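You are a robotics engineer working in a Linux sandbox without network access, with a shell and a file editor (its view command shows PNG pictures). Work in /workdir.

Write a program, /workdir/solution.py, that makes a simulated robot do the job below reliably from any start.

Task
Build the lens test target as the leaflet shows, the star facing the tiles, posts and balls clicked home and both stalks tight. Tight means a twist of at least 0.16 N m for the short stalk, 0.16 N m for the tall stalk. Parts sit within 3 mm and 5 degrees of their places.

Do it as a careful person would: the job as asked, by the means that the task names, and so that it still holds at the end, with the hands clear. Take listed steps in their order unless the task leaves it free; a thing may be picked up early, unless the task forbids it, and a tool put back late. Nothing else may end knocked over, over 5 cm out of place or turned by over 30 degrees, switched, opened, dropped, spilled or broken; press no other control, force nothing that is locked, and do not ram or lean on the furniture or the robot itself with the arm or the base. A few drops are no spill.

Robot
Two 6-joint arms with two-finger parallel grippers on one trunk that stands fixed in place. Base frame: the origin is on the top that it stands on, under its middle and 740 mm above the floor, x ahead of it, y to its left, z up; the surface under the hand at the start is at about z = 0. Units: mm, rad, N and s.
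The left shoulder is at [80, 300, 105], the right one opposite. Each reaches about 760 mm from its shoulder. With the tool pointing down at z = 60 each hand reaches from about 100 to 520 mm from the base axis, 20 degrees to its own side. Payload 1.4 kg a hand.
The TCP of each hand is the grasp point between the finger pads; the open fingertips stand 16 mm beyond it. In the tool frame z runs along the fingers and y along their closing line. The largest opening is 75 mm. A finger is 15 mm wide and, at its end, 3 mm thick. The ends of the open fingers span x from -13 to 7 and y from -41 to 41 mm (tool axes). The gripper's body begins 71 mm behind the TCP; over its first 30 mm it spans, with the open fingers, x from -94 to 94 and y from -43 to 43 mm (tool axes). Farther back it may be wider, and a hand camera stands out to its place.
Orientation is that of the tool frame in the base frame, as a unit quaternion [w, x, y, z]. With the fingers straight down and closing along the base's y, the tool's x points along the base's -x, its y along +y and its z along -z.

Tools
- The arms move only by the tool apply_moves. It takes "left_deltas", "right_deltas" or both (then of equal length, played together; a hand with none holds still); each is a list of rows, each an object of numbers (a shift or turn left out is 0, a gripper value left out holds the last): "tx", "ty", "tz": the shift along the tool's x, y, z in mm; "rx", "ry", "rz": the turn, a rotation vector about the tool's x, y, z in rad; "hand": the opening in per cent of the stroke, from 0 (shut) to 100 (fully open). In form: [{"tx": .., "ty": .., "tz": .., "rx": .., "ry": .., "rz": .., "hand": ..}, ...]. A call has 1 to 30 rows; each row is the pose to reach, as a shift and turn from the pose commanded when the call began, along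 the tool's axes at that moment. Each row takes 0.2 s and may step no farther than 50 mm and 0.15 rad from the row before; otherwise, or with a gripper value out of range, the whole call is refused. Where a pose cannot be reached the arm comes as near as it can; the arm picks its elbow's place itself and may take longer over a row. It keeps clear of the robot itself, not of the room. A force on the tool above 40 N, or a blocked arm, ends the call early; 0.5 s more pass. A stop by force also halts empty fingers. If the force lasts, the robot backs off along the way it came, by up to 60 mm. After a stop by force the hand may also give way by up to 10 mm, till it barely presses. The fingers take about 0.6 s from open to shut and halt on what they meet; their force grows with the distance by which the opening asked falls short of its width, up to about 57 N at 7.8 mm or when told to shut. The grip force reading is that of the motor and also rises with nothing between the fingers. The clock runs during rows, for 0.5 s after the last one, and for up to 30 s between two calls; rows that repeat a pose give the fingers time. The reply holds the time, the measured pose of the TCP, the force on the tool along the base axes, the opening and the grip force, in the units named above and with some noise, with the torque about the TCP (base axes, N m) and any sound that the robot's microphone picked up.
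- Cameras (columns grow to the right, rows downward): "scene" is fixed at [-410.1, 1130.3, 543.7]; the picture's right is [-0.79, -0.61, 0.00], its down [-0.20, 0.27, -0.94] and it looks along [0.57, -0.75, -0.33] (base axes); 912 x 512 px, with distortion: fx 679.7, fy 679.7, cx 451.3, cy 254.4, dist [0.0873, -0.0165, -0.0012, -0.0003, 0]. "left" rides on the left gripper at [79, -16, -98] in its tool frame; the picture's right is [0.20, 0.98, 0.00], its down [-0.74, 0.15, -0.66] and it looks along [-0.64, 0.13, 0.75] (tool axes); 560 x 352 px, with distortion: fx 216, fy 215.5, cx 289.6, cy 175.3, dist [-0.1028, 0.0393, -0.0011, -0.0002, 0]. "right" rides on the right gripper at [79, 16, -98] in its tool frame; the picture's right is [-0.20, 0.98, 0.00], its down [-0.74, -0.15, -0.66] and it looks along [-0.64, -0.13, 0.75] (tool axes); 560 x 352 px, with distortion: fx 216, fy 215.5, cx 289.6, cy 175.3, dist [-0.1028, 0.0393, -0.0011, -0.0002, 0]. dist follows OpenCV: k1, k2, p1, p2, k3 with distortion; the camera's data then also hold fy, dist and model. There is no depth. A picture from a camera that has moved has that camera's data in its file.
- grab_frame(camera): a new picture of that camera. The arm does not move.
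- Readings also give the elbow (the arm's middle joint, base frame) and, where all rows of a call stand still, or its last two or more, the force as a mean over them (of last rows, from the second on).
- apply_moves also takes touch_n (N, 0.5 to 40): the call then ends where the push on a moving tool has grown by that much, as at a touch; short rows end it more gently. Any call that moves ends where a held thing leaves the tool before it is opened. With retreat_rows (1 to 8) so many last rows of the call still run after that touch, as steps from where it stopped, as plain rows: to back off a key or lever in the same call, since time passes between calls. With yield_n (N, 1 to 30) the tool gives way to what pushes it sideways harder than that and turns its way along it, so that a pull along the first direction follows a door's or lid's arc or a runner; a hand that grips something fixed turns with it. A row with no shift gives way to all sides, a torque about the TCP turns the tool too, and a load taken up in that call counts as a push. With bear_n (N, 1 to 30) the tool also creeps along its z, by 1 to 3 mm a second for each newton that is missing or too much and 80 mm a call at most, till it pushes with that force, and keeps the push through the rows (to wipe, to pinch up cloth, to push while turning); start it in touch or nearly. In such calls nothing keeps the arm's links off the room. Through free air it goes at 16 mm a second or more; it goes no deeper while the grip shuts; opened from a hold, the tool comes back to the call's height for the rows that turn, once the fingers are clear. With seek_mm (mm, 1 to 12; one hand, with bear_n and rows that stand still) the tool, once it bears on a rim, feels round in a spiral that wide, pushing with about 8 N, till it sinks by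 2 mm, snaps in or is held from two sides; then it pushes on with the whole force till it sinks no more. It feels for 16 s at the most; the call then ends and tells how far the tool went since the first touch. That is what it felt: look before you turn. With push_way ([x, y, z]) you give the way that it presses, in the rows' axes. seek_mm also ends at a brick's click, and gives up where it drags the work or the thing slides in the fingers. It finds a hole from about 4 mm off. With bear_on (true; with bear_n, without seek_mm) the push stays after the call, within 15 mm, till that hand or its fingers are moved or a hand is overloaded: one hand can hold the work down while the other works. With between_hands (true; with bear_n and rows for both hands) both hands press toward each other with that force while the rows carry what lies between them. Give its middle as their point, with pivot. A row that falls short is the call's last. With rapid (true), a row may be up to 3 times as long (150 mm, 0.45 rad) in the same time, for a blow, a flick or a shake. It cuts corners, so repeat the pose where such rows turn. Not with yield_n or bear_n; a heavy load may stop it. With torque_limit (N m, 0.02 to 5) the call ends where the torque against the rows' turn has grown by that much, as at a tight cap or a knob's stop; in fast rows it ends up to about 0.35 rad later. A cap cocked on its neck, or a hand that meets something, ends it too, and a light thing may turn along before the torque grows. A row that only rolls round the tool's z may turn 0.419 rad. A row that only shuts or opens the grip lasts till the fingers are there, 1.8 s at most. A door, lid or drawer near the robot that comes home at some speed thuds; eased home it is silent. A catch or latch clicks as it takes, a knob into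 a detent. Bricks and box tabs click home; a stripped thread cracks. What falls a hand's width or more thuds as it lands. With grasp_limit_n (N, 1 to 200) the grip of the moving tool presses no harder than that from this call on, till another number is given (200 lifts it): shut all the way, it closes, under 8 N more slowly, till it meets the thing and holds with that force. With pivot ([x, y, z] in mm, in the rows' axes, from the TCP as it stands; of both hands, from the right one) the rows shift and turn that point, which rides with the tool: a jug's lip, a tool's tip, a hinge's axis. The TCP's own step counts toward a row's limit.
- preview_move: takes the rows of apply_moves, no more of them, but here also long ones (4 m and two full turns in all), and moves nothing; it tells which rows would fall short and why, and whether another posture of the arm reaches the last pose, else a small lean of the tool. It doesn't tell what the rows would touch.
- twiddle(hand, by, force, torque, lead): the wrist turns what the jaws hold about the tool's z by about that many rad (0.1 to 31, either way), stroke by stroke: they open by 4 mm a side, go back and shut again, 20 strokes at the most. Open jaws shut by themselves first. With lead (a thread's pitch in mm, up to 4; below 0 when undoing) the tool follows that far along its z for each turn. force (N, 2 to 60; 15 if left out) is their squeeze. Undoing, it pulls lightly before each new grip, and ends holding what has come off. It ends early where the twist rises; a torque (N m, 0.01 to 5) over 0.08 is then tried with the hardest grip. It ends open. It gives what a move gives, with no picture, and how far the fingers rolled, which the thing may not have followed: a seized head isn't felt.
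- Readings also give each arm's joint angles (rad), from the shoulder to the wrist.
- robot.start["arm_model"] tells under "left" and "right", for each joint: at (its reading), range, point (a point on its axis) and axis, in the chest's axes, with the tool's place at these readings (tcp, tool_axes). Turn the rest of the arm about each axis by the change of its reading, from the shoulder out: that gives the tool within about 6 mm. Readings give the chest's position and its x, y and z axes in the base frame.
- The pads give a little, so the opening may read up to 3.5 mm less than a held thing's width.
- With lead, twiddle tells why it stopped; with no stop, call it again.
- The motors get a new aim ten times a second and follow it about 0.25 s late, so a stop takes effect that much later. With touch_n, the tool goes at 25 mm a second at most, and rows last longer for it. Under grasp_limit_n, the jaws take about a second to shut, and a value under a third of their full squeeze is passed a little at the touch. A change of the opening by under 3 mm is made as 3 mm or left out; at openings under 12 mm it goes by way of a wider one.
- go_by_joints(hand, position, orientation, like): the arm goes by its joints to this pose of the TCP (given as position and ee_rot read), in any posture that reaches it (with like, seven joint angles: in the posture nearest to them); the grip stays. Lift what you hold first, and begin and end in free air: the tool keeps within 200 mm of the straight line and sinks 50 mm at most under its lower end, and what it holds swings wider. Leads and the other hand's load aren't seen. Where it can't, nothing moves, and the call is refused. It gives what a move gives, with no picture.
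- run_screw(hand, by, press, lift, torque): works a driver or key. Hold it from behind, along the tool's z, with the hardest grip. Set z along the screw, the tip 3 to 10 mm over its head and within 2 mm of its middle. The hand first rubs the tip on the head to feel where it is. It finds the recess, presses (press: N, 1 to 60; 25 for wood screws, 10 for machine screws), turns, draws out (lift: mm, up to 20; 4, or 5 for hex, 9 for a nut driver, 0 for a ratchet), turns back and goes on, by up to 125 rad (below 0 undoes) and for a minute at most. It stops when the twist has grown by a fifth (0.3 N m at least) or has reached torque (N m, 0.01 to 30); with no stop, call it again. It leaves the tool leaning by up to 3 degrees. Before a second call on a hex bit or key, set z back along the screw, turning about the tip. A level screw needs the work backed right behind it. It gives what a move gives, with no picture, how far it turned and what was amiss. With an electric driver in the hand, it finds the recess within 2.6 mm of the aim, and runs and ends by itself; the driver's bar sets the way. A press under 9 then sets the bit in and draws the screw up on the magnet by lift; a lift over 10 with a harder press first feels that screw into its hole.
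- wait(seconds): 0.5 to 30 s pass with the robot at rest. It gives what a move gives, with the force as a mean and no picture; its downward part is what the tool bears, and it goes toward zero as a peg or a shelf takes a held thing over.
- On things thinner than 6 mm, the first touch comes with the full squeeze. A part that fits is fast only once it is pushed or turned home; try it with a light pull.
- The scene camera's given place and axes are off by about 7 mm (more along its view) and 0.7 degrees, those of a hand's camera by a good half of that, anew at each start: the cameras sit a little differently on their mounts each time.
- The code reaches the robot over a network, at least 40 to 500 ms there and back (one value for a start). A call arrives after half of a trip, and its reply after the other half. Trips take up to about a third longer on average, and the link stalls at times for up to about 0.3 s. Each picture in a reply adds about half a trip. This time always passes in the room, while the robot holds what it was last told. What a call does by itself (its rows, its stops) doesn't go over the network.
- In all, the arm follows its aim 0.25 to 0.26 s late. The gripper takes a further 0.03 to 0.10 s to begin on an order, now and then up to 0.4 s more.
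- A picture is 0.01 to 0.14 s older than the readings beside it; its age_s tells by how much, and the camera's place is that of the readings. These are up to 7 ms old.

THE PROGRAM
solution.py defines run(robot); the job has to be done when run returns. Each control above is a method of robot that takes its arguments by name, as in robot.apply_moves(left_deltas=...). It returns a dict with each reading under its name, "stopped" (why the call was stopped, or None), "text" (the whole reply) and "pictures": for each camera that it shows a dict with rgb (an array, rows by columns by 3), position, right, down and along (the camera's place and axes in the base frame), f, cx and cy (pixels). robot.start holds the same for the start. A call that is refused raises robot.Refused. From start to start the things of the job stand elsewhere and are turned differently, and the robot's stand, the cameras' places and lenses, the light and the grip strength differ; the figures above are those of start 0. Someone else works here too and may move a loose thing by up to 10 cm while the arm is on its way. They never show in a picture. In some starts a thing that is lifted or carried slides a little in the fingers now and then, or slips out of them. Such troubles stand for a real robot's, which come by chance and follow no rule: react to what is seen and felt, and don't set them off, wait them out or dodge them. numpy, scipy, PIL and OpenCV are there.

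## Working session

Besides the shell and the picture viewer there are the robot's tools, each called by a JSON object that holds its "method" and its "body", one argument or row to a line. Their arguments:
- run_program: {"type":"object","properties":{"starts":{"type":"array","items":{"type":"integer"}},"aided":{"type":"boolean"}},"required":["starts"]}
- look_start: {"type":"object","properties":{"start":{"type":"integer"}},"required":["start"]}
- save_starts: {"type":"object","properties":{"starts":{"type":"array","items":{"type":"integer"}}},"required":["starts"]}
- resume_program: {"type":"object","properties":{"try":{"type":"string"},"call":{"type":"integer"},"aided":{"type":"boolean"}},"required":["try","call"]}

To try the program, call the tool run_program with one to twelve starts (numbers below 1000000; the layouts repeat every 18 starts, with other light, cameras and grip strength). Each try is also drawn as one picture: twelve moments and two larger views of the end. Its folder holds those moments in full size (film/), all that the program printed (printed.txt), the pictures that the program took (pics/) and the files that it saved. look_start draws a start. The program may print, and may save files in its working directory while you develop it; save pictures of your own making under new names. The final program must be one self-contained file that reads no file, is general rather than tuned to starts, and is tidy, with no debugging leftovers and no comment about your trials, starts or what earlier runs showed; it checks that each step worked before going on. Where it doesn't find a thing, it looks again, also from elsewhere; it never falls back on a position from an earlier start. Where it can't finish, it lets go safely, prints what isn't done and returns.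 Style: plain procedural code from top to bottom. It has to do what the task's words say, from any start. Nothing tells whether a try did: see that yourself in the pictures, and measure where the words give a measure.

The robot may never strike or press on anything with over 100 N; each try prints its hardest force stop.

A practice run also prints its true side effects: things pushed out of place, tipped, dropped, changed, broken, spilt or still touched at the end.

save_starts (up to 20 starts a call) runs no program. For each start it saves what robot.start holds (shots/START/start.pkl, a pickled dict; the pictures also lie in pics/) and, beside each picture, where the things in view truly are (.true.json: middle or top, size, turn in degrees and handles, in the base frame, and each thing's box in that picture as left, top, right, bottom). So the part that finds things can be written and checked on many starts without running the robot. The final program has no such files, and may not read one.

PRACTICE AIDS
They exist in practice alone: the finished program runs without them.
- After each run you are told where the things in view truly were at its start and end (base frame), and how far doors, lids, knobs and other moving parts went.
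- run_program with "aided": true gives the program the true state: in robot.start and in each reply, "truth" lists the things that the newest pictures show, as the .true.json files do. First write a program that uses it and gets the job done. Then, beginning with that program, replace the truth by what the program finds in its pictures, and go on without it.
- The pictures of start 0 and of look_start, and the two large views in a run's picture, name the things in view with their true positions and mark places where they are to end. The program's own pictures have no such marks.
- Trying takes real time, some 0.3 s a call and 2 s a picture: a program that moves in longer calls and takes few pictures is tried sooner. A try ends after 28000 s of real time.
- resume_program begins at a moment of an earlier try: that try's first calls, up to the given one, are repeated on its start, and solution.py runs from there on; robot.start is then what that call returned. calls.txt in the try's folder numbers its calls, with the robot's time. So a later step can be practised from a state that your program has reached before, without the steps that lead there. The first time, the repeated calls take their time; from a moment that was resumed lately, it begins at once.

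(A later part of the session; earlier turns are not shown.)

```bash
cd /workdir; cat src/10_geometry.py src/55_clearance.py src/60_motion.py
```

```text
"""Builds the lens test target: tiles, posts, star chart, rail, ramp, stalks and balls, in the leaflet's order.

Poses are 4x4 matrices, lengths are in mm and angles in rad. The hand cameras fit edge models of the
parts; the target base serves as the gauge against which the soft arms' readings are corrected.
"""
import functools
import itertools
from types import SimpleNamespace as Record

import cv2
import numpy as np
from scipy.spatial import ConvexHull
from scipy.spatial.distance import cdist
from scipy.spatial.transform import Rotation

DEG = np.pi / 180
EX, EY, EZ = np.eye(3)
SIDE = {"left": 1, "right": -1}
OTHER = {"left": "right", "right": "left"}


class Failed(Exception):
    """A step did not work; the text says why."""


# ---------------------------------------------------------------- poses

def unit(v):
    return v / (np.linalg.norm(v, axis=-1, keepdims=True) + 1e-12)


def turn(rotvec):
    """Rotation matrices of rotation vectors."""
    rotvec = np.asarray(rotvec, float)
    return Rotation.from_rotvec(rotvec.reshape(-1, 3)).as_matrix().reshape(rotvec.shape[:-1] + (3, 3))


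def pose(place=(0, 0, 0), rot=np.eye(3)):
    place = np.asarray(place, float)
    out = np.zeros(np.broadcast_shapes(place.shape[:-1], rot.shape[:-2]) + (4, 4))
    out[..., :3, :3], out[..., :3, 3], out[..., 3, 3] = rot, place, 1
    return out


def spin(axis, angle):
    """Poses turned about an axis through the origin."""
    return pose(rot=turn(np.multiply.outer(angle, axis)))


def inverse(at):
    rot = np.swapaxes(at[..., :3, :3], -1, -2)
    return pose(-(rot @ at[..., :3, 3:])[..., 0], rot)


def carry(at, points):
    """Points given in the frame of a pose, in the outer frame."""
    points = np.asarray(points, float)
    shift = at[..., :3, 3] if points.ndim == 1 else at[..., None, :3, 3]
    return points @ np.swapaxes(at[..., :3, :3], -1, -2) + shift


def nudge(at, step):
    """A pose shifted by step[:3] and turned about its own origin by step[3:], both in outer axes."""
    step = np.asarray(step, float)
    return pose(at[..., :3, 3] + step[..., :3], turn(step[..., 3:]) @ at[..., :3, :3])


def gap(goal, at):
    """The step that nudges one pose onto another."""
    rot = goal[..., :3, :3] @ np.swapaxes(at[..., :3, :3], -1, -2)
    rotvec = Rotation.from_matrix(rot.reshape(-1, 3, 3)).as_rotvec().reshape(rot.shape[:-2] + (3,))
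    return np.concatenate([goal[..., :3, 3] - at[..., :3, 3], rotvec], -1)


def shifted(at, shift):
    return pose(shift) @ at


def swing(start, end):
    """The smallest rotation that takes one direction to another."""
    axis = np.cross(unit(start), unit(end))
    angle = np.arctan2(np.linalg.norm(axis, axis=-1), (unit(start) * unit(end)).sum(-1))
    return turn(unit(axis) * angle[..., None])


def heading(at):
    return np.arctan2(at[1, 0], at[0, 0])


def tilt(at):
    return np.arccos(np.clip(at[..., 2, 2], -1, 1))


# ---------------------------------------------------------------- arm kinematics

JOINT_LOW = np.array([-2.58, -1.535, 0.035, -1.535, -1.535, -2.059])
JOINT_HIGH = np.array([2.58, 2.059, 3.054, 1.535, 1.535, 2.059])
WRIST_TO_TCP = np.array([44.0, 0.0, 166.3])
DOWN = np.diag([-1.0, 1.0, -1.0])


def arm_foot(hand):
    return np.array([60.0, 300.0 * SIDE[hand], 0.0])


def arm_chain(hand, joints):
    """Tool pose, and a point and the axis of each joint."""
    yaw, pitch = joints[..., :1], np.cumsum(joints[..., 1:4], -1)[..., None]
    out, across = np.cos(yaw) * EX + np.sin(yaw) * EY, np.cos(yaw) * EY - np.sin(yaw) * EX
    along = np.sin(pitch) * out[..., None, :] + np.cos(pitch) * EZ
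    above = np.sin(pitch) * EZ - np.cos(pitch) * out[..., None, :]
    foot = arm_foot(hand) + 105 * EZ + 0 * out
    shoulder = foot + 20 * out
    elbow = shoulder + 264 * along[..., 0, :]
    knuckle = elbow + 245 * along[..., 1, :] + 60 * above[..., 1, :]
    wrist = knuckle + 74 * along[..., 2, :]
    rot = np.stack([above[..., 2, :], across, -along[..., 2, :]], -1)
    rot = rot @ turn(joints[..., 4:5] * EX) @ turn(joints[..., 5:] * EZ) @ DOWN
    points = np.stack([foot, shoulder, elbow, knuckle, wrist, wrist], -2)
    axes = np.stack([EZ + 0 * out, across, across, across, above[..., 2, :], -rot[..., 2]], -2)
    return pose(wrist + rot @ WRIST_TO_TCP, rot), points, axes


def arm_solve(hand, tool):
    """Joints for tool poses, and how far they keep from their ends (below 0: out of reach)."""
    wrist = carry(tool, -WRIST_TO_TCP) - arm_foot(hand) - 105 * EZ
    yaw = np.arctan2(wrist[..., 1], wrist[..., 0])
    rot = turn(-yaw[..., None] * EZ) @ tool[..., :3, :3] @ DOWN
    pitch = np.arctan2(rot[..., 0, 2], rot[..., 2, 2])
    out = np.hypot(wrist[..., 0], wrist[..., 1]) - 20 + 74 * np.sin(pitch)
    up = wrist[..., 2] + 74 * np.cos(pitch)
    fore = np.hypot(245, 60)
    stretch = (out ** 2 + up ** 2 - 264 ** 2 - fore ** 2) / (2 * 264 * fore)
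    bend = np.arccos(np.clip(stretch, -1, 1))
    shoulder = np.arctan2(out, up) - np.arctan2(fore * np.sin(bend), 264 + fore * np.cos(bend))
    elbow = bend + np.arctan2(60, 245)
    joints = np.stack([yaw, shoulder, elbow, (pitch - shoulder - elbow) % (2 * np.pi) - np.pi,
                       np.arcsin(np.clip(-rot[..., 1, 2], -1, 1)), np.arctan2(rot[..., 1, 0], rot[..., 1, 1])], -1)
    margin = np.minimum(joints - JOINT_LOW, JOINT_HIGH - joints).min(-1)
    return joints, np.minimum(margin, np.minimum(0.4 * (bend - 0.3), 0.5 * (1.35 - np.abs(joints[..., 4]))))


def read_joints(hand, reply):
    angle, side = reply[hand + "_joint angles"], SIDE[hand]
    coarse = np.array([-side * angle[0], angle[1], angle[3], angle[4], side * (angle[5] - np.pi / 2), side * angle[6]])
    tool = arm_chain(hand, coarse)[0]
    tool[:3, 3] = reply[hand + "_position"]
    fine = arm_solve(hand, tool)[0]
    return fine if np.abs(fine - coarse).max() < 0.01 else coarse


# The readings' errors: offset of the arm's foot (6), of the joints (6) and of the gripper (6),
# sag of each joint under its load (6) and play of the first joint (1).
FAULT_SPREAD = np.r_[8, 8, 3, np.array([0.5, 1, 1, 1, 0.8, 0.8, 2, 2, 2.5]) * DEG, 1.5, 1.5, 1.5,
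                     np.array([0.4, 0.4, 0.4, 0.01, 0.1, 0.15, 0.6, 0.7, 0.01, 0.12]) * DEG]


def joint_loads(hand, joints):
    """Rough gravity torques on the joints in N m."""
    tool, points, axes = arm_chain(hand, joints)
    centres = np.concatenate([(points[..., 1:4, :] + points[..., 2:5, :]) / 2,
                              carry(tool, [[-44, 0, -160], [-30, 0, -90]])], -2)
    weights = np.triu(np.ones((6, 5)), -1) * np.array([1.5, 1.0, 0.45, 0.4, 0.7]) * 9.81e-3
    lever = weights @ centres - weights.sum(1)[:, None] * points
    return (np.cross(lever, -EZ) * axes).sum(-1)


def joint_faults(arm, joints, play):
    return arm.fault[6:12] + arm.fault[18:24] * joint_loads(arm.name, joints) + arm.fault[24] * play * np.eye(6)[0]


def mounts(arm):
    """The corrections of the arm's foot (outer frame) and of its gripper (tool frame)."""
    foot = pose(arm_foot(arm.name))
    return nudge(foot, arm.fault[:6]) @ inverse(foot), nudge(np.eye(4), arm.fault[12:18])


def true_tool(arm, joints, play=0.0):
    """Where the tool truly is at these joint readings."""
    foot, gripper = mounts(arm)
    return foot @ arm_chain(arm.name, joints + joint_faults(arm, joints, play))[0] @ gripper


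def joints_for(arm, tool, play=0.0):
    """The joint readings that truly give these tool poses, and their margin."""
    foot, gripper = mounts(arm)
    joints, margin = arm_solve(arm.name, inverse(foot) @ tool @ inverse(gripper))
    joints = joints - joint_faults(arm, joints, play)
    return joints, np.minimum(margin, np.minimum(joints - JOINT_LOW, JOINT_HIGH - joints).min(-1))


def fault_slopes(arm, joints, play, point):
    """How the true pose at a point on the hand changes with each of the faults."""
    tool, points, axes = arm_chain(arm.name, joints + joint_faults(arm, joints, play))

    def hinge(origin, axis):
        return np.hstack([np.cross(axis, point - origin), axis])

    def slide(axis):
        return np.hstack([axis, 0 * axis])

    own, rows = tool[:3, :3].T, hinge(points, axes)
    return np.vstack([slide(np.eye(3)), hinge(arm_foot(arm.name), np.eye(3)), rows, slide(own), hinge(tool[:3, 3], own),
                      rows * joint_loads(arm.name, joints)[:, None], rows[:1] * play]).T




# ---------------------------------------------------------------- keeping clear

def finger_spheres():
    spheres = []
    for z in (14, 8, 1, -6, -13, -22, -32, -43, -54, -65):
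        back, outer = 0.884 * z - 19.8, np.interp(z, (-54, -12, 15), (25.2, 7.5, 2.7))
        for x in np.linspace(6, back, 2 + int(-back / 14)):
            spheres += [(x, y, z, np.interp(z, (-50, 0), (3.5, 1))) for y in (0, outer)]
    return np.array(spheres)


FINGER_SPHERES = finger_spheres()
BODY_SPHERES = np.array([(x, y, z, 11) for x in (-1, -22, -44, -66, -85) for y in (-36, -18, 0, 18, 36) for z in (-75,)]
                        + [(x, y, -90, 14) for x in (-14, -76) for y in (-32, 0, 32)]
                        + [(-44, 0, z, 36) for z in (-110, -140, -170)]
                        + [(x, 0, z, 15) for x, z in ((0, -130), (22, -125), (44, -118), (62, -112))], float)
PEDESTAL = shape([drum([(0, 45), (135, 45)]), block((-40, 40), (-105, 105), (0, 6), spacing=500)])
POLE = shape([drum([(0, 52), (75, 52)]), solid(np.vstack([ring(30, 70, count=8), ring(30, 900, (-120, 0), 8)]), spacing=500)])


def hand_spheres(hand, width, load=None):
    """Rows of centre and radius that cover the gripper and its load (a shape and its pose), in the tool frame."""
    finger = FINGER_SPHERES + [0, width / 2, 0, 0]
    spheres = [finger, finger * [1, -1, 1, 1], BODY_SPHERES, [(84, -16 * SIDE[hand], -105, 24)]]
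    return np.vstack(spheres + ([] if load is None else [part_spheres(*load)]))


def part_spheres(form, at):
    cells = np.unique(np.floor(form.point / 9 + 0.01), axis=0, return_index=True)[1]
    spheres = np.vstack([np.c_[form.point, form.bevel][cells]] + [np.r_[s.corners[0], s.bevel] for s in form.solids if s.ball])
    return np.c_[carry(at, spheres[:, :3]), spheres[:, 3]]


LINK_RADII = np.array([44, 44, 48, 48, 38, 38, 38, 40])


def link_centres(hand, joints):
    points = arm_chain(hand, joints)[1]
    shares = np.array([[0.6, 0.4, 0, 0], [0.3, 0.7, 0, 0], [0, 1, 0, 0], [0, 0.8, 0.2, 0], [0, 0.6, 0.4, 0],
                       [0, 0.4, 0.6, 0], [0, 0.2, 0.8, 0], [0, 0, 1, 0]])
    return shares @ points[..., 1:5, :]


def distances(form, points, far):
    """How far points in a shape's frame lie outside it, up to far."""
    result = np.full(len(points), float(far))
    near = np.flatnonzero(((points > form.low - far) & (points < form.high + far)).all(1))
    for piece in form.solids if len(near) else ():
        close = near[((points[near] > piece.low - far) & (points[near] < piece.high + far)).all(1)]
        if piece.ball:
            outside = np.linalg.norm(points[close] - piece.corners[0], axis=1) - piece.bevel
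        else:
            outside = (points[close] @ piece.planes[:, :3].T + piece.planes[:, 3]).max(1)
        result[close] = np.minimum(result[close], outside)
    return result


def room(centres, radii, obstacles, enough=25):
    """The least gap between each set of spheres and the obstacles (pairs of shape and pose), up to enough."""
    flat, far = centres.reshape(-1, 3), enough + radii.max()
    least = np.full(len(flat), float(far))
    middle = (flat.min(0) + flat.max(0)) / 2
    spread = np.linalg.norm(flat.max(0) - middle)
    for form, at in obstacles:
        if np.linalg.norm(carry(at, form.centre) - middle) < spread + form.radius + far:
            least = np.minimum(least, distances(form, carry(inverse(at), flat), far))
    return np.minimum((least.reshape(centres.shape[:-1]) - radii).min(-1), enough)


def arm_room(arm, joints, spheres, obstacles, enough=25):
    """The least gap that the arm and the spheres on its tool keep from the obstacles and from the upper arm."""
    tool, points, _ = arm_chain(arm.name, joints)
    upper = unit(points[..., 2:3, :] - points[..., 1:2, :])
    away = carry(tool, spheres[:, :3]) - points[..., 1:2, :]
    away -= upper * np.clip((away * upper).sum(-1, keepdims=True), 0, 264)
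    own = (np.linalg.norm(away, axis=-1) - spheres[:, 3] - 45).min(-1)
    hand = room(carry(true_tool(arm, joints), spheres[:, :3]), spheres[:, 3], obstacles, enough)
    return np.minimum(np.minimum(own, hand), room(link_centres(arm.name, joints), LINK_RADII, obstacles, enough))


def tool_now(arm):
    return true_tool(arm, arm.joints, arm.play)


def held_pose(arm):
    return tool_now(arm) @ arm.grasp


def arm_shapes(arm):
    """An arm as pairs of shape and pose: its links, then its gripper."""
    wrist = np.array([(-44, 0, -165, 44), (-44, 0, -115, 46), (0, 0, -128, 18), (35, 0, -122, 20), (84, -16 * SIDE[arm.name], -105, 30)])
    links = [globe(centre, radius) for centre, radius in zip(link_centres(arm.name, arm.joints), LINK_RADII)]
    gripper = fingers(arm.name, arm.width).solids + [globe(sphere[:3], sphere[3]) for sphere in wrist]
    return [(shape(links), np.eye(4)), (shape(gripper), tool_now(arm))]


def loose_things(world, without=None):
    return [(part.form, part.at) for part in world.parts if part.at is not None and part is not without]


def obstacles_for(world, arm, without=None):
    other = world.arms[OTHER[arm.name]]
    load = [(other.load.form, held_pose(other))] if other.load and other.load is not without else []
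    return world.floors + world.fixtures + loose_things(world, without) + load + arm_shapes(other)


# ---------------------------------------------------------------- moving

ROW_KEYS = ("tx", "ty", "tz", "rx", "ry", "rz")
STROKE = 75.0
PLAY = 0.002
# How far each joint's motor and its link give way, in rad for each N m.
MOTOR_GIVE = 1 / np.array([200, 380, 500, 12, 14, 12])
LINK_GIVE = np.array([0.08, 0.08, 0.09, 0.35, 0.6, 0.3]) * DEG
# Joints of the right arm (the left mirrors them) that keep it out of the way, and that hold its hand high over its side.
PARKED = np.array([-1.2, -0.6, 2.0, 1.2, 0.0, 0.0])
RAISED = np.array([0.1, -0.5, 1.8, 1.2, 0.0, 0.0])


def mirrored(hand, joints):
    return joints * np.array([-SIDE[hand], 1, 1, 1, -SIDE[hand], -SIDE[hand]])


def take_up_play(arm, first_joint):
    arm.play = float(np.clip(arm.play + (first_joint - arm.joints[0]) / PLAY, -1, 1))


def note(world, reply):
    """Keeps the readings of a reply."""
    for arm in world.arms.values():
        joints = read_joints(arm.name, reply)
        take_up_play(arm, joints[0])
        arm.joints, arm.width, arm.force = joints, reply[arm.name + "_width"], np.array(reply[arm.name + "_force"])
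    return reply


def send(world, arm, path, opening=None, start=None, **options):
    """One call that takes the arm through rows of joints. They count from its readings, unless a start is given."""
    local = inverse(arm_chain(arm.name, arm.joints if start is None else start)[0]) @ arm_chain(arm.name, np.asarray(path))[0]
    arm.aim = path[-1]
    rows = [dict(zip(ROW_KEYS, step.tolist())) for step in gap(local, np.eye(4))]
    if opening is not None:
        rows = [dict(row, hand=float(np.clip(100 * opening / STROKE, 0, 100))) for row in rows]
    return note(world, world.robot.apply_moves(**{arm.name + "_deltas": rows}, **options))


def glide(world, arm, goal, pace=14, opening=None, **options):
    """Takes the tool straight to a true pose."""
    start = tool_now(arm)
    step = gap(goal, start)
    count = int(max(np.linalg.norm(step[:3]) / pace, np.linalg.norm(step[3:]) / 0.08)) + 1
    tools = nudge(start, np.linspace(0, 1, count + 1)[1:, None] * step)
    swivel = joints_for(arm, goal, arm.play)[0][0] - arm.joints[0]
    joints, margin = joints_for(arm, tools, np.clip(arm.play + 4 * swivel / PLAY, -1, 1))
    if margin.min() < -0.02 or count > 30:
        raise Failed(f"the {arm.name} arm does not reach there")
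    return send(world, arm, joints, opening, **options)


def settle(world, arm, goal, within=0.6, point=np.zeros(3)):
    """Corrects the soft arm until a point on the tool lies so near to where that tool pose has it."""
    for _ in range(5):
        miss = gap(goal @ pose(point), tool_now(arm) @ pose(point))
        trace("  settle", miss[:3], miss[3:] / DEG)  # dev
        if np.linalg.norm(miss * [1, 1, 0.5, 40, 40, 40]) < within:
            return
        glide(world, arm, nudge(tool_now(arm), 0.65 * gap(goal, tool_now(arm))))


def set_fingers(world, arm, opening):
    return send(world, arm, [arm.joints], opening)


def drive(world, arm, joints, count):
    """In touch with something: takes the arm's aim to these joints, wherever the tool itself stays."""
    reply = send(world, arm, np.linspace(arm.aim, joints, count + 1)[1:], start=arm.aim)
    if reply["stopped"]:
        arm.aim = arm.joints
    return reply


def drive_to(world, arm, at, pace=4):
    """In touch with something: aims the held part at a true pose."""
    joints = joints_for(arm, at @ inverse(arm.grasp), arm.play)[0]
    step = gap(*arm_chain(arm.name, np.array([joints, arm.aim]))[0])
    return drive(world, arm, joints, min(30, int(max(np.linalg.norm(step[:3]) / pace, np.linalg.norm(step[3:]) / 0.05)) + 1))


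def press(world, arm, at, forces):
    """Presses the held part straight down at a pose with each of the forces, till it snaps. Tells whether it did.
    The soft joints are aimed beyond the pose by as much as they give way, so that the part stays upright."""
    home = joints_for(arm, at @ inverse(arm.grasp), arm.play)[0]
    _, points, axes = arm_chain(arm.name, home)
    torques, trim = (np.cross(at[:3, 3] - points, -EZ) * axes).sum(1) / 1000, np.zeros(6)
    for force in forces:
        wanted = home + force * torques * LINK_GIVE
        reply = drive(world, arm, wanted + force * torques * MOTOR_GIVE + trim, 4)
        trim[3:] += (wanted - arm.joints)[3:]
        trace("  press", force, arm.force, "joints off", (arm.joints - wanted) * 1000, "trim", trim[3:] * 1000)  # dev
        if "snap" in reply["text"] or reply["stopped"] or np.linalg.norm(arm.force) > 31:
            break
    return "snap" in reply["text"]


def spaced(arm, curve, pace):
    """Rows along a dense curve of joints that start and end gently; pace is the longest step in mm."""
    tools = arm_chain(arm.name, curve)[0]
    steps = gap(tools[1:], tools[:-1])
    effort = np.max([np.linalg.norm(steps[:, :3], axis=1) / pace, np.linalg.norm(steps[:, 3:], axis=1) / 0.135,
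                     np.abs(np.diff(curve, axis=0)).max(1) / 0.2], 0)
    done = np.r_[0, np.cumsum(effort + 1e-9)]
    count = int(np.ceil(done[-1])) + (2 if done[-1] > 1 else 0)
    strides = np.minimum(1, 0.45 * np.minimum(np.arange(count) + 1, count - np.arange(count)))
    while strides.sum() < done[-1] and count > 1:
        strides = np.insert(strides, count // 2, 1)
    marks = np.cumsum(strides) / strides.sum() * done[-1]
    return np.stack([np.interp(marks, done, column) for column in curve.T], -1)


def follow(world, arm, curve, opening=None, pace=42):
    """Follows a curve of joints through free air."""
    rows = spaced(arm, curve, pace)
    for part in np.array_split(rows, 1 + (len(rows) - 1) // 22):
        reply = send(world, arm, part, opening)
        miss = gap(arm_chain(arm.name, part[-1])[0], arm_chain(arm.name, arm.joints)[0])
        if reply["stopped"] or np.linalg.norm(miss[:3]) > 20 or np.linalg.norm(miss[3:]) > 0.15:
            raise Failed(f"the {arm.name} arm was held up ({reply['stopped'] or 'it fell short'})")


def bezier(corners, count):
    share = np.linspace(0, 1, count)[:, None]
    return np.hstack([(1 - share) ** 3, 3 * share * (1 - share) ** 2, 3 * share ** 2 * (1 - share), share ** 3]) @ corners


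def within_range(joints):
    return np.clip(joints, JOINT_LOW + 0.05, JOINT_HIGH - 0.05)


def displaced(arm, joints, shift):
    return within_range(arm_solve(arm.name, shifted(arm_chain(arm.name, joints)[0], shift))[0])


def way_out(arm, joints, spheres, obstacles):
    """The direction, from straight up to straight back, in which the hand best gets clear."""
    back = -arm_chain(arm.name, joints)[0][:3, 2]
    ways = unit(np.array([EZ, EZ + back, back]))
    rows = displaced(arm, joints, ways[:, None] * np.array([10, 20, 35, 55])[:, None])
    return ways[np.argmax(arm_room(arm, rows, spheres, obstacles, 16).sum(1) - [0, 0.5, 1])]


def route(world, arm, start, goal, spheres, obstacles):
    """A curve of joints that keeps well clear, but for its ends, or None."""
    first, last = arm_room(arm, np.array([start, goal]), spheres, obstacles)
    leave, arrive = (way_out(arm, joints, spheres, obstacles) for joints in (start, goal))
    bends = [(0, 0, 0.33), (50, 50, 0.2), (90, 90, 0), (160, 160, 0.1), (160, 40, 0), (40, 160, 0), (160, 160, 0), (260, 260, 0)]
    best, best_spare = None, -6.0
    for attempt in range(80):
        rise, fall, share = bends[attempt % len(bends)]
        middle = np.array([displaced(arm, start + share * (goal - start), rise * leave),
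                           displaced(arm, goal + share * (start - goal), fall * arrive)])
        if attempt >= len(bends):
            middle += world.dice.normal(size=(2, 6)) * [0.3, 0.3, 0.3, 0.5, 0.5, 0.6] * attempt / 60
        curve = bezier(np.vstack([start, within_range(middle), goal]), 200)
        rows = spaced(arm, curve, 10)
        ways = np.cumsum(np.linalg.norm(np.diff(arm_chain(arm.name, np.vstack([start, rows]))[0][:, :3, 3], axis=0), axis=1))
        wanted = np.minimum(16, np.minimum(first + 0.15 * ways, last + 0.15 * (ways[-1] - ways)) - 1.5)
        gaps = arm_room(arm, rows, spheres, obstacles)
        spare = (gaps - wanted).min()
        if spare > best_spare and gaps.min() > min(first, last, 5) - 2 and np.abs(curve[:, 4]).max() < 1.4:
            best, best_spare = curve, spare
        if best_spare >= 0:
            break
    return best


def travel(world, arm, goal, opening=None):
    """Takes an arm, with what it holds, to these joints round all known things, if need be by way of a higher pose."""
    load, obstacles = arm.load and (arm.load.form, arm.grasp), obstacles_for(world, arm)
    spheres = np.vstack([hand_spheres(arm.name, width, load) for width in {arm.width, opening or arm.width}])
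    ends = [displaced(arm, joints, 70 * way_out(arm, joints, spheres, obstacles)) for joints in (arm.joints, goal)]
    for stops in ([], ends[:1], ends[1:], ends, [mirrored(arm.name, RAISED)]):
        curves = []
        for start, end in itertools.pairwise([arm.joints, *stops, goal]):
            curves.append(route(world, arm, start, end, spheres, obstacles))
            if curves[-1] is None:
                break
        else:
            trace("travel", arm.name, len(stops)) if stops else None  # dev
            for curve in curves:
                follow(world, arm, curve, opening, 34 if arm.load else 42)
            return
    raise Failed(f"there is no clear way for the {arm.name} arm")
```

```bash
cd /workdir; cat src/70_survey.py src/76_find.py src/82_hold.py src/84_take.py src/50_calibration.py
```

```text
# ---------------------------------------------------------------- looking round

# Joints of the right arm (the left mirrors them) from which its camera sees all of its side of the table.
LOOKOUTS = np.array([[0.7, -0.6, 2.0, 1.3, 0.4, -0.6], [0.2, 0.2, 1.5, 1.3, 0.6, -1.6], [-0.1, 0.0, 1.6, 1.3, 0.3, -1.8],
                     [-0.6, -0.7, 2.1, 1.4, 0.5, -1.9], [-0.4, 0.1, 1.4, 1.0, -0.5, -1.9], [-1.0, 0.3, 1.3, 1.4, 0.5, -1.9],
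                     [-1.7, 0.2, 1.6, 1.4, 0.9, -1.6], [-0.7, -0.7, 2.1, 1.3, -0.5, 0.9], [1.6, 0.0, 1.8, 1.4, -0.8, 1.9],
                     [0.0, -0.4, 2.2, 1.1, -0.8, 1.9]])
UNSEEN = shape([block((-300, 900), (-900, 900), (0, 145), spacing=5000),
                solid([(x + 0.28 * z, y, z) for x in (435, 900) for y in (-900, 900) for z in (0, 330)], spacing=5000)])


def aim_view(arm, view):
    """Sets a hand camera's view where the arm's calibration puts it."""
    tool = true_tool(arm, view.joints, view.play)
    view.at = tool @ arm.mount
    view.screens = [(fingers(arm.name, view.width), tool)] + view.blockers


def snap(world, arm):
    view = make_view(world.robot.grab_frame(camera=arm.name)["pictures"][arm.name])
    view.hand, view.joints, view.play, view.width = arm.name, arm.joints, arm.play, arm.width
    view.blockers = arm_shapes(arm)[:1] + arm_shapes(world.arms[OTHER[arm.name]]) + world.trunk
    aim_view(arm, view)
    return view


def park(world, arm):
    if np.abs(arm.joints - mirrored(arm.name, PARKED)).max() > 0.1:
        travel(world, arm, mirrored(arm.name, PARKED))


def tour(world, arm):
    """Pictures from all the lookouts of one arm."""
    park(world, world.arms[OTHER[arm.name]])
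    views = []
    for number, joints in enumerate(LOOKOUTS):
        travel(world, arm, mirrored(arm.name, joints), 35 if number % 3 == 0 else 13)
        views.append(snap(world, arm))
    return views


def viewpoints(world, arm, target, near, far):
    """Joints, picked at random, from which the camera sees a point past all known things; and the camera's poses."""
    ways = unit(world.dice.normal(size=(1500, 3)) + 0.5 * EZ)
    ways[:, 2] = np.abs(ways[:, 2])
    rot = swing(EZ, -ways) @ turn(world.dice.uniform(-np.pi, np.pi, (len(ways), 1)) * EZ) @ turn(-18 * DEG * EX)
    cameras = pose(target + ways * world.dice.uniform(near, far, (len(ways), 1)), rot)
    joints, margin = joints_for(arm, cameras @ inverse(arm.mount))
    keep, obstacles = np.flatnonzero(margin > 0.12)[:200], obstacles_for(world, arm)
    keep = keep[arm_room(arm, joints[keep], hand_spheres(arm.name, 13), obstacles, 30) > 28] if len(keep) else keep
    lines = target + ways[keep, None] * np.linspace(45, near, 16)[:, None]
    keep = keep[room(lines, np.zeros(16), obstacles) > 2] if len(keep) else keep
    return joints[keep], cameras[keep]


def new_world(robot):
    trunk = [(POLE, np.eye(4))] + [(PEDESTAL, pose(arm_foot(hand))) for hand in SIDE]
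    arms = {hand: Record(name=hand, fault=np.zeros(len(FAULT_SPREAD)), mount=camera_mount(hand), sightings=[], load=None,
                         grasp=None, joints=read_joints(hand, robot.start), play=0.0) for hand in SIDE}
    world = Record(robot=robot, arms=arms, trunk=trunk, fixtures=trunk, floors=[(UNSEEN, np.eye(4))],
                   parts=new_parts(), dice=np.random.default_rng(1))
    note(world, robot.start)
    return world


def rise(world):
    """Leans both arms back, which lifts the hands straight off whatever they stand over."""
    for arm in world.arms.values():
        lean = np.clip(arm.joints[1] + 0.6, 0, 0.4) * np.eye(6)[1]
        follow(world, arm, np.linspace(arm.joints, arm.joints - lean, 20))


FINDING_ORDER = ("post", "chart", "ramp", "rail", "tile", "stalk", "ball")
TABLE_LOW, TABLE_HIGH = np.array([-30, -780]), np.array([600, 780])


def credible(part, result):
    """Bare steel looks much like the mat, so less is asked of a post."""
    return result.score > (0.09 if part.kind == "post" else 0.2)


def settled(world, part, at):
    """A fitted pose put down on the floor, and levelled if it nearly lies in one of the part's ways."""
    centre = pose(part.form.centre)
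    for rest in part.rests:
        up = at[:3, :3] @ rest[2, :3]
        if part.form.round_z:
            up = unit(at[:3, 2] * rest[2, 2] + unit(EZ - at[:3, 2] * at[2, 2]) * np.hypot(*rest[2, :2]))
        if np.linalg.norm(up - EZ) * part.form.radius < 2.5:
            at = pose((at @ centre)[:3, 3], swing(up, EZ) @ at[:3, :3]) @ inverse(centre)
    spheres = part_spheres(part.form, at)
    return shifted(at, (floor_at(world, spheres[:, :3]) - spheres[:, 2] + spheres[:, 3]).max() * EZ)


def search(world, parts, views, low=TABLE_LOW, high=TABLE_HIGH):
    """Looks for parts in the views of a stretch of the table. Those not found are left without a pose."""
    for part in parts:
        part.at = None
    for kind in FINDING_ORDER:
        alike = [part for part in parts if part.kind == kind]
        chart = tint_map(world, views, low, high, known_things(world)) if alike else None
        for part in alike:
            result = appraise(world, part, candidates(chart, part), views)
            part.at = settled(world, part, result.at) if credible(part, result) else None
            trace("found", part.name, result.score, result.score and result.at[:3, 3])  # dev


def in_holder(world, part):
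    places = carry(world.base, [(*place, MAT.high[2]) for place in HOLDER_PLACES.values()])
    return part.name in HOLDER_PLACES and np.linalg.norm(places - part.at[:3, 3], axis=1).min() < 8


def find_in_holders(world, views):
    """The posts and the chart are first looked for in their holders on the mat."""
    held = [part for part in world.parts if part.name in HOLDER_PLACES]
    for part in held:
        part.at = world.base @ pose([*HOLDER_PLACES[part.name], MAT.high[2]])
    for part in held:
        result = appraise(world, part, [part.at @ spin(EY, lean * DEG) for lean in (-3, 3)], views, belief((3, 3, 1), 2), rounds=1)
        part.at = result.at if credible(part, result) else None
        trace("found", part.name, result.score, result.score and result.at[:3, 3])  # dev


def take_stock(world, views):
    """Calibrates on the first views, and finds the base and the parts in them."""
    for arm in world.arms.values():
        measure_mount(arm, [view for view in views if view.hand == arm.name])
    for view in views:
        aim_view(world.arms[view.hand], view)
    calibrate_on_base(world, views)
    find_in_holders(world, views)
    resight(world, views)
    search(world, [part for part in world.parts if part.at is None], views)
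    world.floors = [(TABLE, np.eye(4)), (MAT, world.base), (BASE, world.base), (HOLDERS, world.base)]
    world.fixtures = world.trunk + [(LEAFLET, world.base)]
# ---------------------------------------------------------------- seeing what a hand holds

def nearest_alike(part, at, other):
    """Of the poses in which the part fills the same place, the one that is turned most like another."""
    if part.form.round_z:
        return pose(at[:3, 3], swing(other[:3, 2], at[:3, 2]) @ other[:3, :3])
    poses = turned_alike(part, at)
    return poses[np.linalg.norm(gap(poses, other)[:, 3:], axis=1).argmin()]


def fit_held(world, arm, views, tool):
    """Finds how the part sits in the fingers of a hand at this tool pose, also if it has slid there."""
    part, screens, expected = arm.load, known_things(world), tool @ arm.taken
    axes = np.kron(np.eye(2), tool[:3, :3])
    held = axes @ belief((2, 0.5, 2), (1, 3, 1)) @ axes.T if len(views) > 1 else belief(0.5, 0.6)
    result = fit_shape(part.form, tool @ arm.grasp, views, (4, 3, 2, 2), held, expected, screens)
    free = axes @ belief((5, 0.5, 5), (25, 25, 25) if part.kind == "ball" else (1, 10, 1)) @ axes.T
    swung = [tool @ spin(EY, angle * DEG) @ arm.taken for angle in (0, -7, 7)]
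    starts = swung + [shifted(expected, -slide * EZ) for slide in (-4, 4, 9)]
    slid = fits(part.form, starts, views, (7, 5, 3, 2), free, expected, screens)
    trace("in hand", result.support, result.count, gap(result.at, expected) / [1, 1, 1, DEG, DEG, DEG], "free", slid.support, gap(slid.at, expected) / [1, 1, 1, DEG, DEG, DEG], view=views[0], items=[(part.form, slid.at), (part.form, result.at)])  # dev
    if slid.support > max(result.support + 0.03 if len(views) > 1 else result.support * 1.15 + 0.08, 0.3):
        result, arm.taken = slid, inverse(tool) @ slid.at
        trace("SLID")  # dev
    arm.grasp = inverse(tool) @ result.at


def gauge(world):
    """The base with the posts and stalks that stand in it."""
    standing = [part for part in world.parts if part.placed and part.kind in ("post", "stalk")]
    solids = BASE.solids + [moved(piece, part.seat[:3, 3]) for part in standing for piece in part.form.solids]
    return shape(solids, BASE.rims), [(part.form, part.at) for part in world.parts if part.at is not None and part not in standing]


def anchor_view(world, view):
    """Corrects a view's pose by where it shows the base, and gives that correction. The arm's calibration learns from it."""
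    arm, (form, screens) = world.arms[view.hand], gauge(world)
    screens += [(one.load.form, held_pose(one)) for one in world.arms.values() if one.load]
    middle = world.base @ pose(form.centre)
    lever = carried_over(middle[:3, 3] - view.at[:3, 3])
    doubt = lever @ np.linalg.inv(belief(2, 0.5)) @ lever.T
    prior, reaches = np.linalg.inv(doubt), (6, 4, 3, 2, 2)
    result = fit_shape(form, world.base, [view], reaches, prior, None, screens)
    trace("first", result.support)  # dev
    if result.support < 0.65:
        starts = nudge(middle, world.dice.multivariate_normal(np.zeros(6), 1.5 * doubt, 10)) @ pose(-form.centre)
        result = fits(form, [result.at, *starts], [view], reaches, prior, world.base, screens)
    patch = world.base @ inverse(result.at) if result.support > 0.3 else np.eye(4)
    trace("base", result.support, result.count, gap(result.at, world.base) / [1, 1, 1, DEG, DEG, DEG], view=view, items=[(form, result.at)])  # dev
    if result.support > 0.55 and result.count > 100 and all(np.abs(old.joints - view.joints).max() > 0.15 for old in arm.sightings):
        arm.sightings.append(Record(joints=view.joints, play=view.play, base=world.base, seen=inverse(view.at) @ result.at,
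                                    noise=np.linalg.inv(result.info + belief(15, 3))))
    view.at, view.screens[0] = patch @ view.at, (view.screens[0][0], patch @ view.screens[0][1])
    return patch
# ---------------------------------------------------------------- taking a part

def spot_again(world, arm, part, loose):
    """Fits a part in a new close view and, if it lies loose, makes sure that it still is where it was."""
    view, prior = snap(world, arm), belief((2, 2, 0.6), (1.5, 1.5, 6)) if loose else belief(1.2, 1)
    result = appraise(world, part, [part.at], [view], prior, 0.01, rounds=1)
    trace("spot", part.name, result.score, result.score and result.support, result.score and gap(result.at, part.at) / [1, 1, 1, DEG, DEG, DEG], view=view, items=[(part.form, getattr(result, "at", part.at))])  # dev
    if credible(part, result) and np.linalg.norm(carry(result.at, part.form.centre) - carry(part.at, part.form.centre)) < 9:
        part.at = nearest_alike(part, result.at, part.at)
    elif loose:
        part.at = None
        raise Failed(f"the {part.name} is not where it was")


def grip(world, part, plan, loose):
    """Goes to a part, looks at it and shuts the fingers on it."""
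    arm = plan.arm
    travel(world, arm, joints_for(arm, backed(part.at @ plan.grip, STANDOFF))[0], plan.opening)
    spot_again(world, arm, part, loose)
    tool = part.at @ plan.grip
    glide(world, arm, backed(tool, 24))
    settle(world, arm, backed(tool, 24), 1.6)
    if glide(world, arm, tool, 5, touch_n=12)["stopped"]:
        raise Failed(f"the fingers met something on the way to the {part.name}")
    settle(world, arm, tool, 1.6)
    set_fingers(world, arm, 0)
    if not max(plan.width - 4.5, 1) < arm.width < plan.width + 2.5:
        raise Failed(f"the fingers did not get the {part.name}")
    grasp = pose(-(inverse(tool) @ tool_now(arm))[:3, 3] * [1, 0, 1]) @ spin(EY, -gap(inverse(tool) @ tool_now(arm), np.eye(4))[4])
    arm.load, part.at = part, None
    arm.grasp = arm.taken = grasp @ plan.grasp


def check_hold(world, arm):
    fit_held(world, arm, [snap(world, arm)], tool_now(arm))
    arm.taken = arm.grasp


def let_go(world, arm):
    """Opens the fingers a little and draws them back off the part."""
    part, at = arm.load, held_pose(arm)
    set_fingers(world, arm, arm.width + 1 + RELEASE_GAP)
    arm.load = None
    glide(world, arm, backed(tool_now(arm), 30))
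    return at


def take(world, part, plan):
    arm = plan.arm
    park(world, world.arms[OTHER[arm.name]])
    grip(world, part, plan, not in_holder(world, part))
    if glide(world, arm, shifted(tool_now(arm), LIFT * EZ), 9)["stopped"]:
        raise Failed(f"the {part.name} did not come along")
    check_hold(world, arm)


def hand_over(world, giver, at, second):
    """Passes what one hand holds to the other, at this pose and to this one of its grips."""
    part, taker = giver.load, world.arms[OTHER[giver.name]]
    travel(world, giver, joints_for(giver, at @ inverse(giver.grasp))[0])
    check_hold(world, giver)
    part.at, tool, width = held_pose(giver), part.grips.at[second], part.grips.width[second]
    part.at = nearest_alike(part, part.at, at)
    grip(world, part, Record(arm=taker, grip=tool, grasp=inverse(tool), width=width, opening=width + WIDE_GAP), False)
    let_go(world, giver)
    park(world, giver)
    check_hold(world, taker)
    return taker


# ---------------------------------------------------------------- calibrating the arms

def camera_pose(arm, joints, play):
    return true_tool(arm, joints, play) @ arm.mount


ARM_NOISE = np.linalg.inv(belief(0.4, 0.1))


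def calibrate(arm):
    """Finds the faults of an arm's readings that best explain its sightings of the base."""
    for _ in range(3):
        info, pull = np.diag(FAULT_SPREAD ** -2.0), -arm.fault / FAULT_SPREAD ** 2
        for sight in arm.sightings:
            camera = camera_pose(arm, sight.joints, sight.play)
            miss = gap(sight.base, camera @ sight.seen)
            lever = carried_over(sight.base[:3, 3] - camera[:3, 3])
            trust = np.linalg.inv(sight.noise + lever @ ARM_NOISE @ lever.T)
            trust = trust / (1 + miss @ trust @ miss / 40)
            slopes = fault_slopes(arm, sight.joints, sight.play, sight.base[:3, 3])
            info, pull = info + slopes.T @ trust @ slopes, pull + slopes.T @ trust @ miss
        arm.doubt = np.linalg.inv(info)
        arm.fault = arm.fault + arm.doubt @ pull
```

```bash
cd /workdir; cat src/80_plan.py
```

```text
# ---------------------------------------------------------------- choosing grips

# For each kind of part: how far above its seat it first meets the base or what stands on it.
ENTRY = {"tile": POCKET, "post": SOCKET_HEIGHT, "chart": POST_HEIGHT - SOCKET_HEIGHT, "rail": 13, "ramp": POCKET,
         "stalk": STUD_HEIGHT, "ball": 9}
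HOVER, LIFT, STANDOFF = 12.0, 25.0, 40.0
LOOSE_GAP, WIDE_GAP, NARROW_GAP, RELEASE_GAP = 22.0, 16.0, 8.0, 7.0
CHART_DROPS = (0, 15, 30, 45)


def pinches(azimuths, width, points, pitches, cost=0.0):
    """Grips that close across z on each point (x, y, z, how far along the fingers it lies, cost).
    At azimuth 0 they close along y; the fingers are pitched from straight down by each angle."""
    grips = []
    for azimuth, point, pitch, flip in itertools.product(azimuths, points, pitches, (0, np.pi)):
        rot = turn(azimuth * DEG * EZ) @ turn(pitch * DEG * EY) @ DOWN @ turn(flip * EZ)
        grips.append((pose(point[:3], rot) @ pose([1, 0, -point[3]]), width, cost + point[4] + (pitch / 70) ** 2))
    return grips


def grip_list(part):
    steep = range(-90, 91, 15)
    if part.kind == "tile":
        return pinches((0, 90), 27.9, [(0, 0, 13, 11, 0), (0, 0, 11, 11, 0.3), (0, 0, 15, 10, 0.3)], range(-40, 41, 10))
    if part.kind == "post":
        points = [(0, 0, z, 3, cost) for z, cost in ((108, 0.3), (90, 0), (70, 0), (50, 0))]
        return pinches((0,), 19.8, points, steep, 0.2) + pinches((90,), 16, points, steep)
    if part.kind == "chart":
        points = [(0, y, z, 5, (y / 70) ** 2 + (90 - z) / 80) for y in range(-66, 67, 22) for z in (90, 70, 50, 25)]
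        return pinches((90,), 4, points, range(-110, 111, 10))
    if part.kind == "rail":
        points = [(0, y, z, 11, (y / 50) ** 2 + (z - 7) / 4) for y in range(-66, 67, 22) for z in (7, 9.5)]
        return pinches((90,), 20, points, range(-70, 71, 10))
    if part.kind == "ramp":
        return pinches((0,), 35.8, [(10, 0, 28, 5, 0), (25, 0, 38, 5, 0.2), (-5, 0, 22, 7, 0.3)], range(-75, 76, 15))
    if part.kind == "stalk":
        top, across = part.form.high[2] - 9, [side * angle for side in (1, -1) for angle in range(30, 141, 10)]
        return (pinches((0, 90), 12.9, [(0, 0, z, 5, abs(top - 13 - z) / 30) for z in np.arange(top - 13, 31, -15)], (0,))
                + pinches((0,), 12.9, [(0, 0, z, along, (along - 8) / 8) for z in (29, top - 9) for along in (8, 11.5)], across)
                + pinches((0,), 25.6, [(0, 0, 7, 7, 0)], across))
    return pinches((0,), 37.9, [(0, 0, BALL_MIDDLE, 4, 0), (0, 0, BALL_MIDDLE, 9, 0.3)], range(-90, 91, 10))


def grips_of(part):
    """The part's grips as arrays: tool pose in the part's frame, width and cost."""
    if not hasattr(part, "grips"):
        at, width, cost = (np.array(column) for column in zip(*grip_list(part)))
        keep = room(carry(at, BODY_SPHERES[:, :3]), BODY_SPHERES[:, 3], [(part.form, np.eye(4))]) > 8
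        part.grips = Record(at=at[keep], width=width[keep], cost=cost[keep])
    return part.grips


def backed(tool, distance):
    return tool @ pose(-distance * EZ)


def turned_alike(part, at):
    """The poses in which the part fills the same place."""
    return at @ spin(EZ, np.arange(part.turns) * 2 * np.pi / part.turns)


def strain(world, arm, part, stations, openings):
    """The cost of visiting each row of tool poses at its opening; inf where that is impossible."""
    joints, margin = joints_for(arm, stations)
    margin = margin.min(1)
    cost = np.where(margin > 0.03, 3 * np.clip(1 - margin / 0.25, 0, 1) ** 2, np.inf)
    others = obstacles_for(world, arm, part)[len(world.floors):]

    def batches():
        for opening in np.unique(openings):
            rows = np.flatnonzero(np.isfinite(cost) & (openings == opening))
            for first in range(0, len(rows), 100):
                yield rows[first:first + 100], hand_spheres(arm.name, opening)

    for rows, spheres in batches():
        low = room(carry(stations[rows, 0], spheres[:, :3]), spheres[:, 3], world.floors, 4)
        cost[rows] += np.where(low > 0.3, 0.8 * (1 - low / 4) ** 2, np.inf)
    for rows, spheres in batches():
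        side = arm_room(arm, joints[rows], spheres, others, 12).min(1)
        cost[rows] += np.where(side > 1, 4 * (1 - side / 12) ** 3, np.inf)
    return cost


def cheapest(costs, poses):
    """For each grip, the least of its costs over several poses, and that pose."""
    best = costs.argmin(0)
    return costs[best, np.arange(costs.shape[1])], poses[best]


def pick_poses(world, part, at, loosely):
    """The poses that grips may assume for a part that lies so, and their costs. Closing fingers true up a slight twist."""
    if part.form.round_z and tilt(at) < 0.3:
        return turned_alike(part, at)[::2], 0
    if part.form.round_z:
        at = at @ spin(EZ, np.arctan2(-at[2, 1], -at[2, 0]))
    if part.kind == "chart":
        return at @ spin(EY, np.array([0, -2, -4]) * DEG), np.array([0, 0.5, 1.5])
    if not loosely:
        return at[None], 0
    twists = unit(world.dice.normal(size=(80, 3))) * np.linspace(0.1, 0.6, 80)[:, None]
    return at @ pose(part.form.centre, turn(twists)) @ pose(-part.form.centre), 20 * (twists ** 2).sum(1)


def pick_costs(world, arm, part, at, spare, loosely=False):
    """For each grip: the cost of taking the part with the fingers so much wider than it, and the pose that this assumes."""
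    grips, (poses, extra) = grips_of(part), pick_poses(world, part, at, loosely)
    tools = (poses[:, None] @ grips.at).reshape(-1, 4, 4)
    stations = np.stack([tools, backed(tools, 15), backed(tools, STANDOFF), shifted(tools, LIFT * EZ)], 1)
    costs = strain(world, arm, part, stations, np.tile(grips.width + spare, len(poses)))
    costs += 6 * tools[:, 2, 1] ** 2 + 0.5 * (1 + tools[:, 2, 2]) + (spare < WIDE_GAP)
    return cheapest(costs.reshape(len(poses), -1) + np.reshape(extra, (-1, 1)), poses)


def put_costs(world, arm, part, grips, poses, hover):
    """For each of the poses and each grip: the cost of lowering the part there from so high, and leaving it."""
    tools = (poses[:, None] @ grips.at).reshape(-1, 4, 4)
    hover = np.repeat(hover * np.ones(len(poses)), len(grips.at))[:, None] * EZ
    stations = np.stack([tools, shifted(tools, hover / 2), shifted(tools, hover), backed(tools, 30)], 1)
    return strain(world, arm, part, stations, np.tile(grips.width + RELEASE_GAP, len(poses))).reshape(len(poses), -1)


def seat_costs(world, arm, part, grips):
    """For each grip: the cost of seating the part, and the pose in which it is let go."""
    seats, drops = turned_alike(part, world.base @ part.seat), np.array(CHART_DROPS if part.kind == "chart" else [0])
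    seats = shifted(seats, drops[:, None] * EZ)
    usable = (grips.at[:, 2, 2] < -0.99) | (part.kind != "stalk")
    costs = np.full((len(seats), len(usable)), np.inf)
    if usable.any():
        chosen = Record(at=grips.at[usable], width=grips.width[usable])
        costs[:, usable] = put_costs(world, arm, part, chosen, seats, ENTRY[part.kind] + HOVER - drops)
    return cheapest(costs + drops[:, None] / 12 + grips.cost, seats)


def free_spots(world, part, rest):
    """Poses on the open mat or table in which the part could be put down, in random order."""
    others, lying = world.fixtures + known_things(world, part), resting(part.form, rest)
    for _ in range(1500):
        place = np.r_[world.dice.uniform((150, -450), (480, 450)), 0]
        at = pose(place + floor_at(world, place) * EZ, turn(world.dice.uniform(0, 2 * np.pi) * EZ)) @ lying
        spheres = part_spheres(part.form, at)
        round_it = (spheres[:, None, :3] + ring(8, 0, count=4)).reshape(-1, 3)
        if np.ptp(floor_at(world, round_it)) == 0 and room(spheres[None, :, :3], spheres[:, 3], others)[0] > 20:
            yield at


def hands_apart(part, arms, grips):
    """The gap between two hands at these two of a part's grips, also while they come and go."""
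    hands = [hand_spheres(arm.name, part.grips.width[grip] + WIDE_GAP) for arm, grip in zip(arms, grips)]
    near, far = ([carry(backed(part.grips.at[grip], back), hand[:, :3]) for hand, grip in zip(hands, grips)] for back in (0, 25))
    return min((cdist(one, two) - hands[0][:, 3:] - hands[1][:, 3]).min() for one, two in (near, (near[0], far[1]), (far[0], near[1])))


def meeting(world, part, arms, grips):
    """A pose in the air in which one hand can pass the part on to the other, and its cost."""
    places = world.dice.uniform((200, -150, 170), (400, 150, 330), (4000, 3))
    poses = pose(places, Rotation.random(len(places), random_state=world.dice).as_matrix()) @ pose(-part.form.centre)
    grips = part.grips.at[list(grips)]
    solved = [joints_for(arm, np.stack([backed(poses @ grip, back) for back in (0, STANDOFF)], 1)) for arm, grip in zip(arms, grips)]
    margin = np.min([margins.min(1) for _, margins in solved], 0)
    for index in np.argsort(-margin)[:min(12, (margin > 0.1).sum())]:
        rows = [joints[index] for joints, _ in solved]
        gaps = [arm_room(arm, joints, hand_spheres(arm.name, 40, (part.form, inverse(grip))), obstacles_for(world, arm, part)[:-2])
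                for arm, joints, grip in zip(arms, rows, grips)]
        if np.min(gaps) >= 25 and cdist(*[link_centres(arm.name, joints[0]) for arm, joints in zip(arms, rows)]).min() > 150:
            return 3 * np.clip(1 - margin[index] / 0.25, 0, 1) ** 2, poses[index]
    return np.inf, None


def best_way(world, part, loosely):
    """The cheapest way to take a part: straight to its seat, by the other hand, or by a spot on the table."""
    arms, grips, spares = list(world.arms.values()), grips_of(part), (LOOSE_GAP,) if loosely else (WIDE_GAP, NARROW_GAP)
    picks = [[pick_costs(world, arm, part, part.at, spare, loosely) for spare in spares] for arm in arms]
    costs = np.array([[cost for cost, _ in row] for row in picks])
    takes, seats = costs.min(1), np.array([seat_costs(world, arm, part, grips)[0] for arm in arms])

    def way(cost, which, grip, spot=None, meeting_at=None, second=None):
        spare = costs[which, :, grip].argmin()
        twist = inverse(part.at) @ picks[which][spare][1][grip]
        return Record(cost=cost, arm=arms[which], grip=twist @ grips.at[grip], width=grips.width[grip],
                      opening=grips.width[grip] + spares[spare], spot=spot, meeting=meeting_at, second=second,
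                      grasp=inverse(twist @ grips.at[grip] if part.kind == "ball" else grips.at[grip]))

    def lowest(totals):
        return (totals.min(), *np.unravel_index(totals.argmin(), totals.shape))

    best = way(*lowest(takes + seats))
    for which in range(2) if part.kind not in ("tile", "ball") else ():
        pair, totals = (arms[which], arms[1 - which]), (takes[which] + grips.cost / 2)[:, None] + seats[1 - which] + 3.5
        pairs = zip(*np.unravel_index(np.argsort(totals, None)[:2500], totals.shape))
        hopeful = itertools.takewhile(lambda both: totals[both] < best.cost, pairs)
        apart = ((both, hands_apart(part, pair, both)) for both in hopeful)
        for both, clear in itertools.islice((row for row in apart if row[1] > 8), 16):
            cost, at = meeting(world, part, pair, both)
            cost += totals[both] + max(0, 20 - clear) / 6
            if cost < best.cost:
                best = way(cost, which, both[0], meeting_at=at, second=both[1])
    for at in itertools.islice(free_spots(world, part, part.rests[0]), 0 if part.kind == "chart" else 30):
        if best.cost < takes.min() + 6:
            break
        rests = np.array([pick_costs(world, arm, part, at, WIDE_GAP)[0] for arm in arms])
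        cost, which, grip = lowest(takes + rests + grips.cost + 4 + (rests + seats).min())
        if cost < best.cost:
            best = way(cost, which, grip, spot=at)
    return best


def at_rest(world):
    """The world as it is when both arms are parked."""
    arms = {hand: Record(**dict(vars(arm), joints=mirrored(hand, PARKED))) for hand, arm in world.arms.items()}
    return Record(**dict(vars(world), arms=arms))


def plan_for(world, part):
    plan = best_way(at_rest(world), part, False)
    if plan.cost > 14 and part.kind not in ("chart", "rail"):
        plan = min(plan, best_way(at_rest(world), part, True), key=lambda way: way.cost)
    if not np.isfinite(plan.cost):
        raise Failed(f"no grip reaches the {part.name}")
    plan.arm = world.arms[plan.arm.name]
    return plan
```

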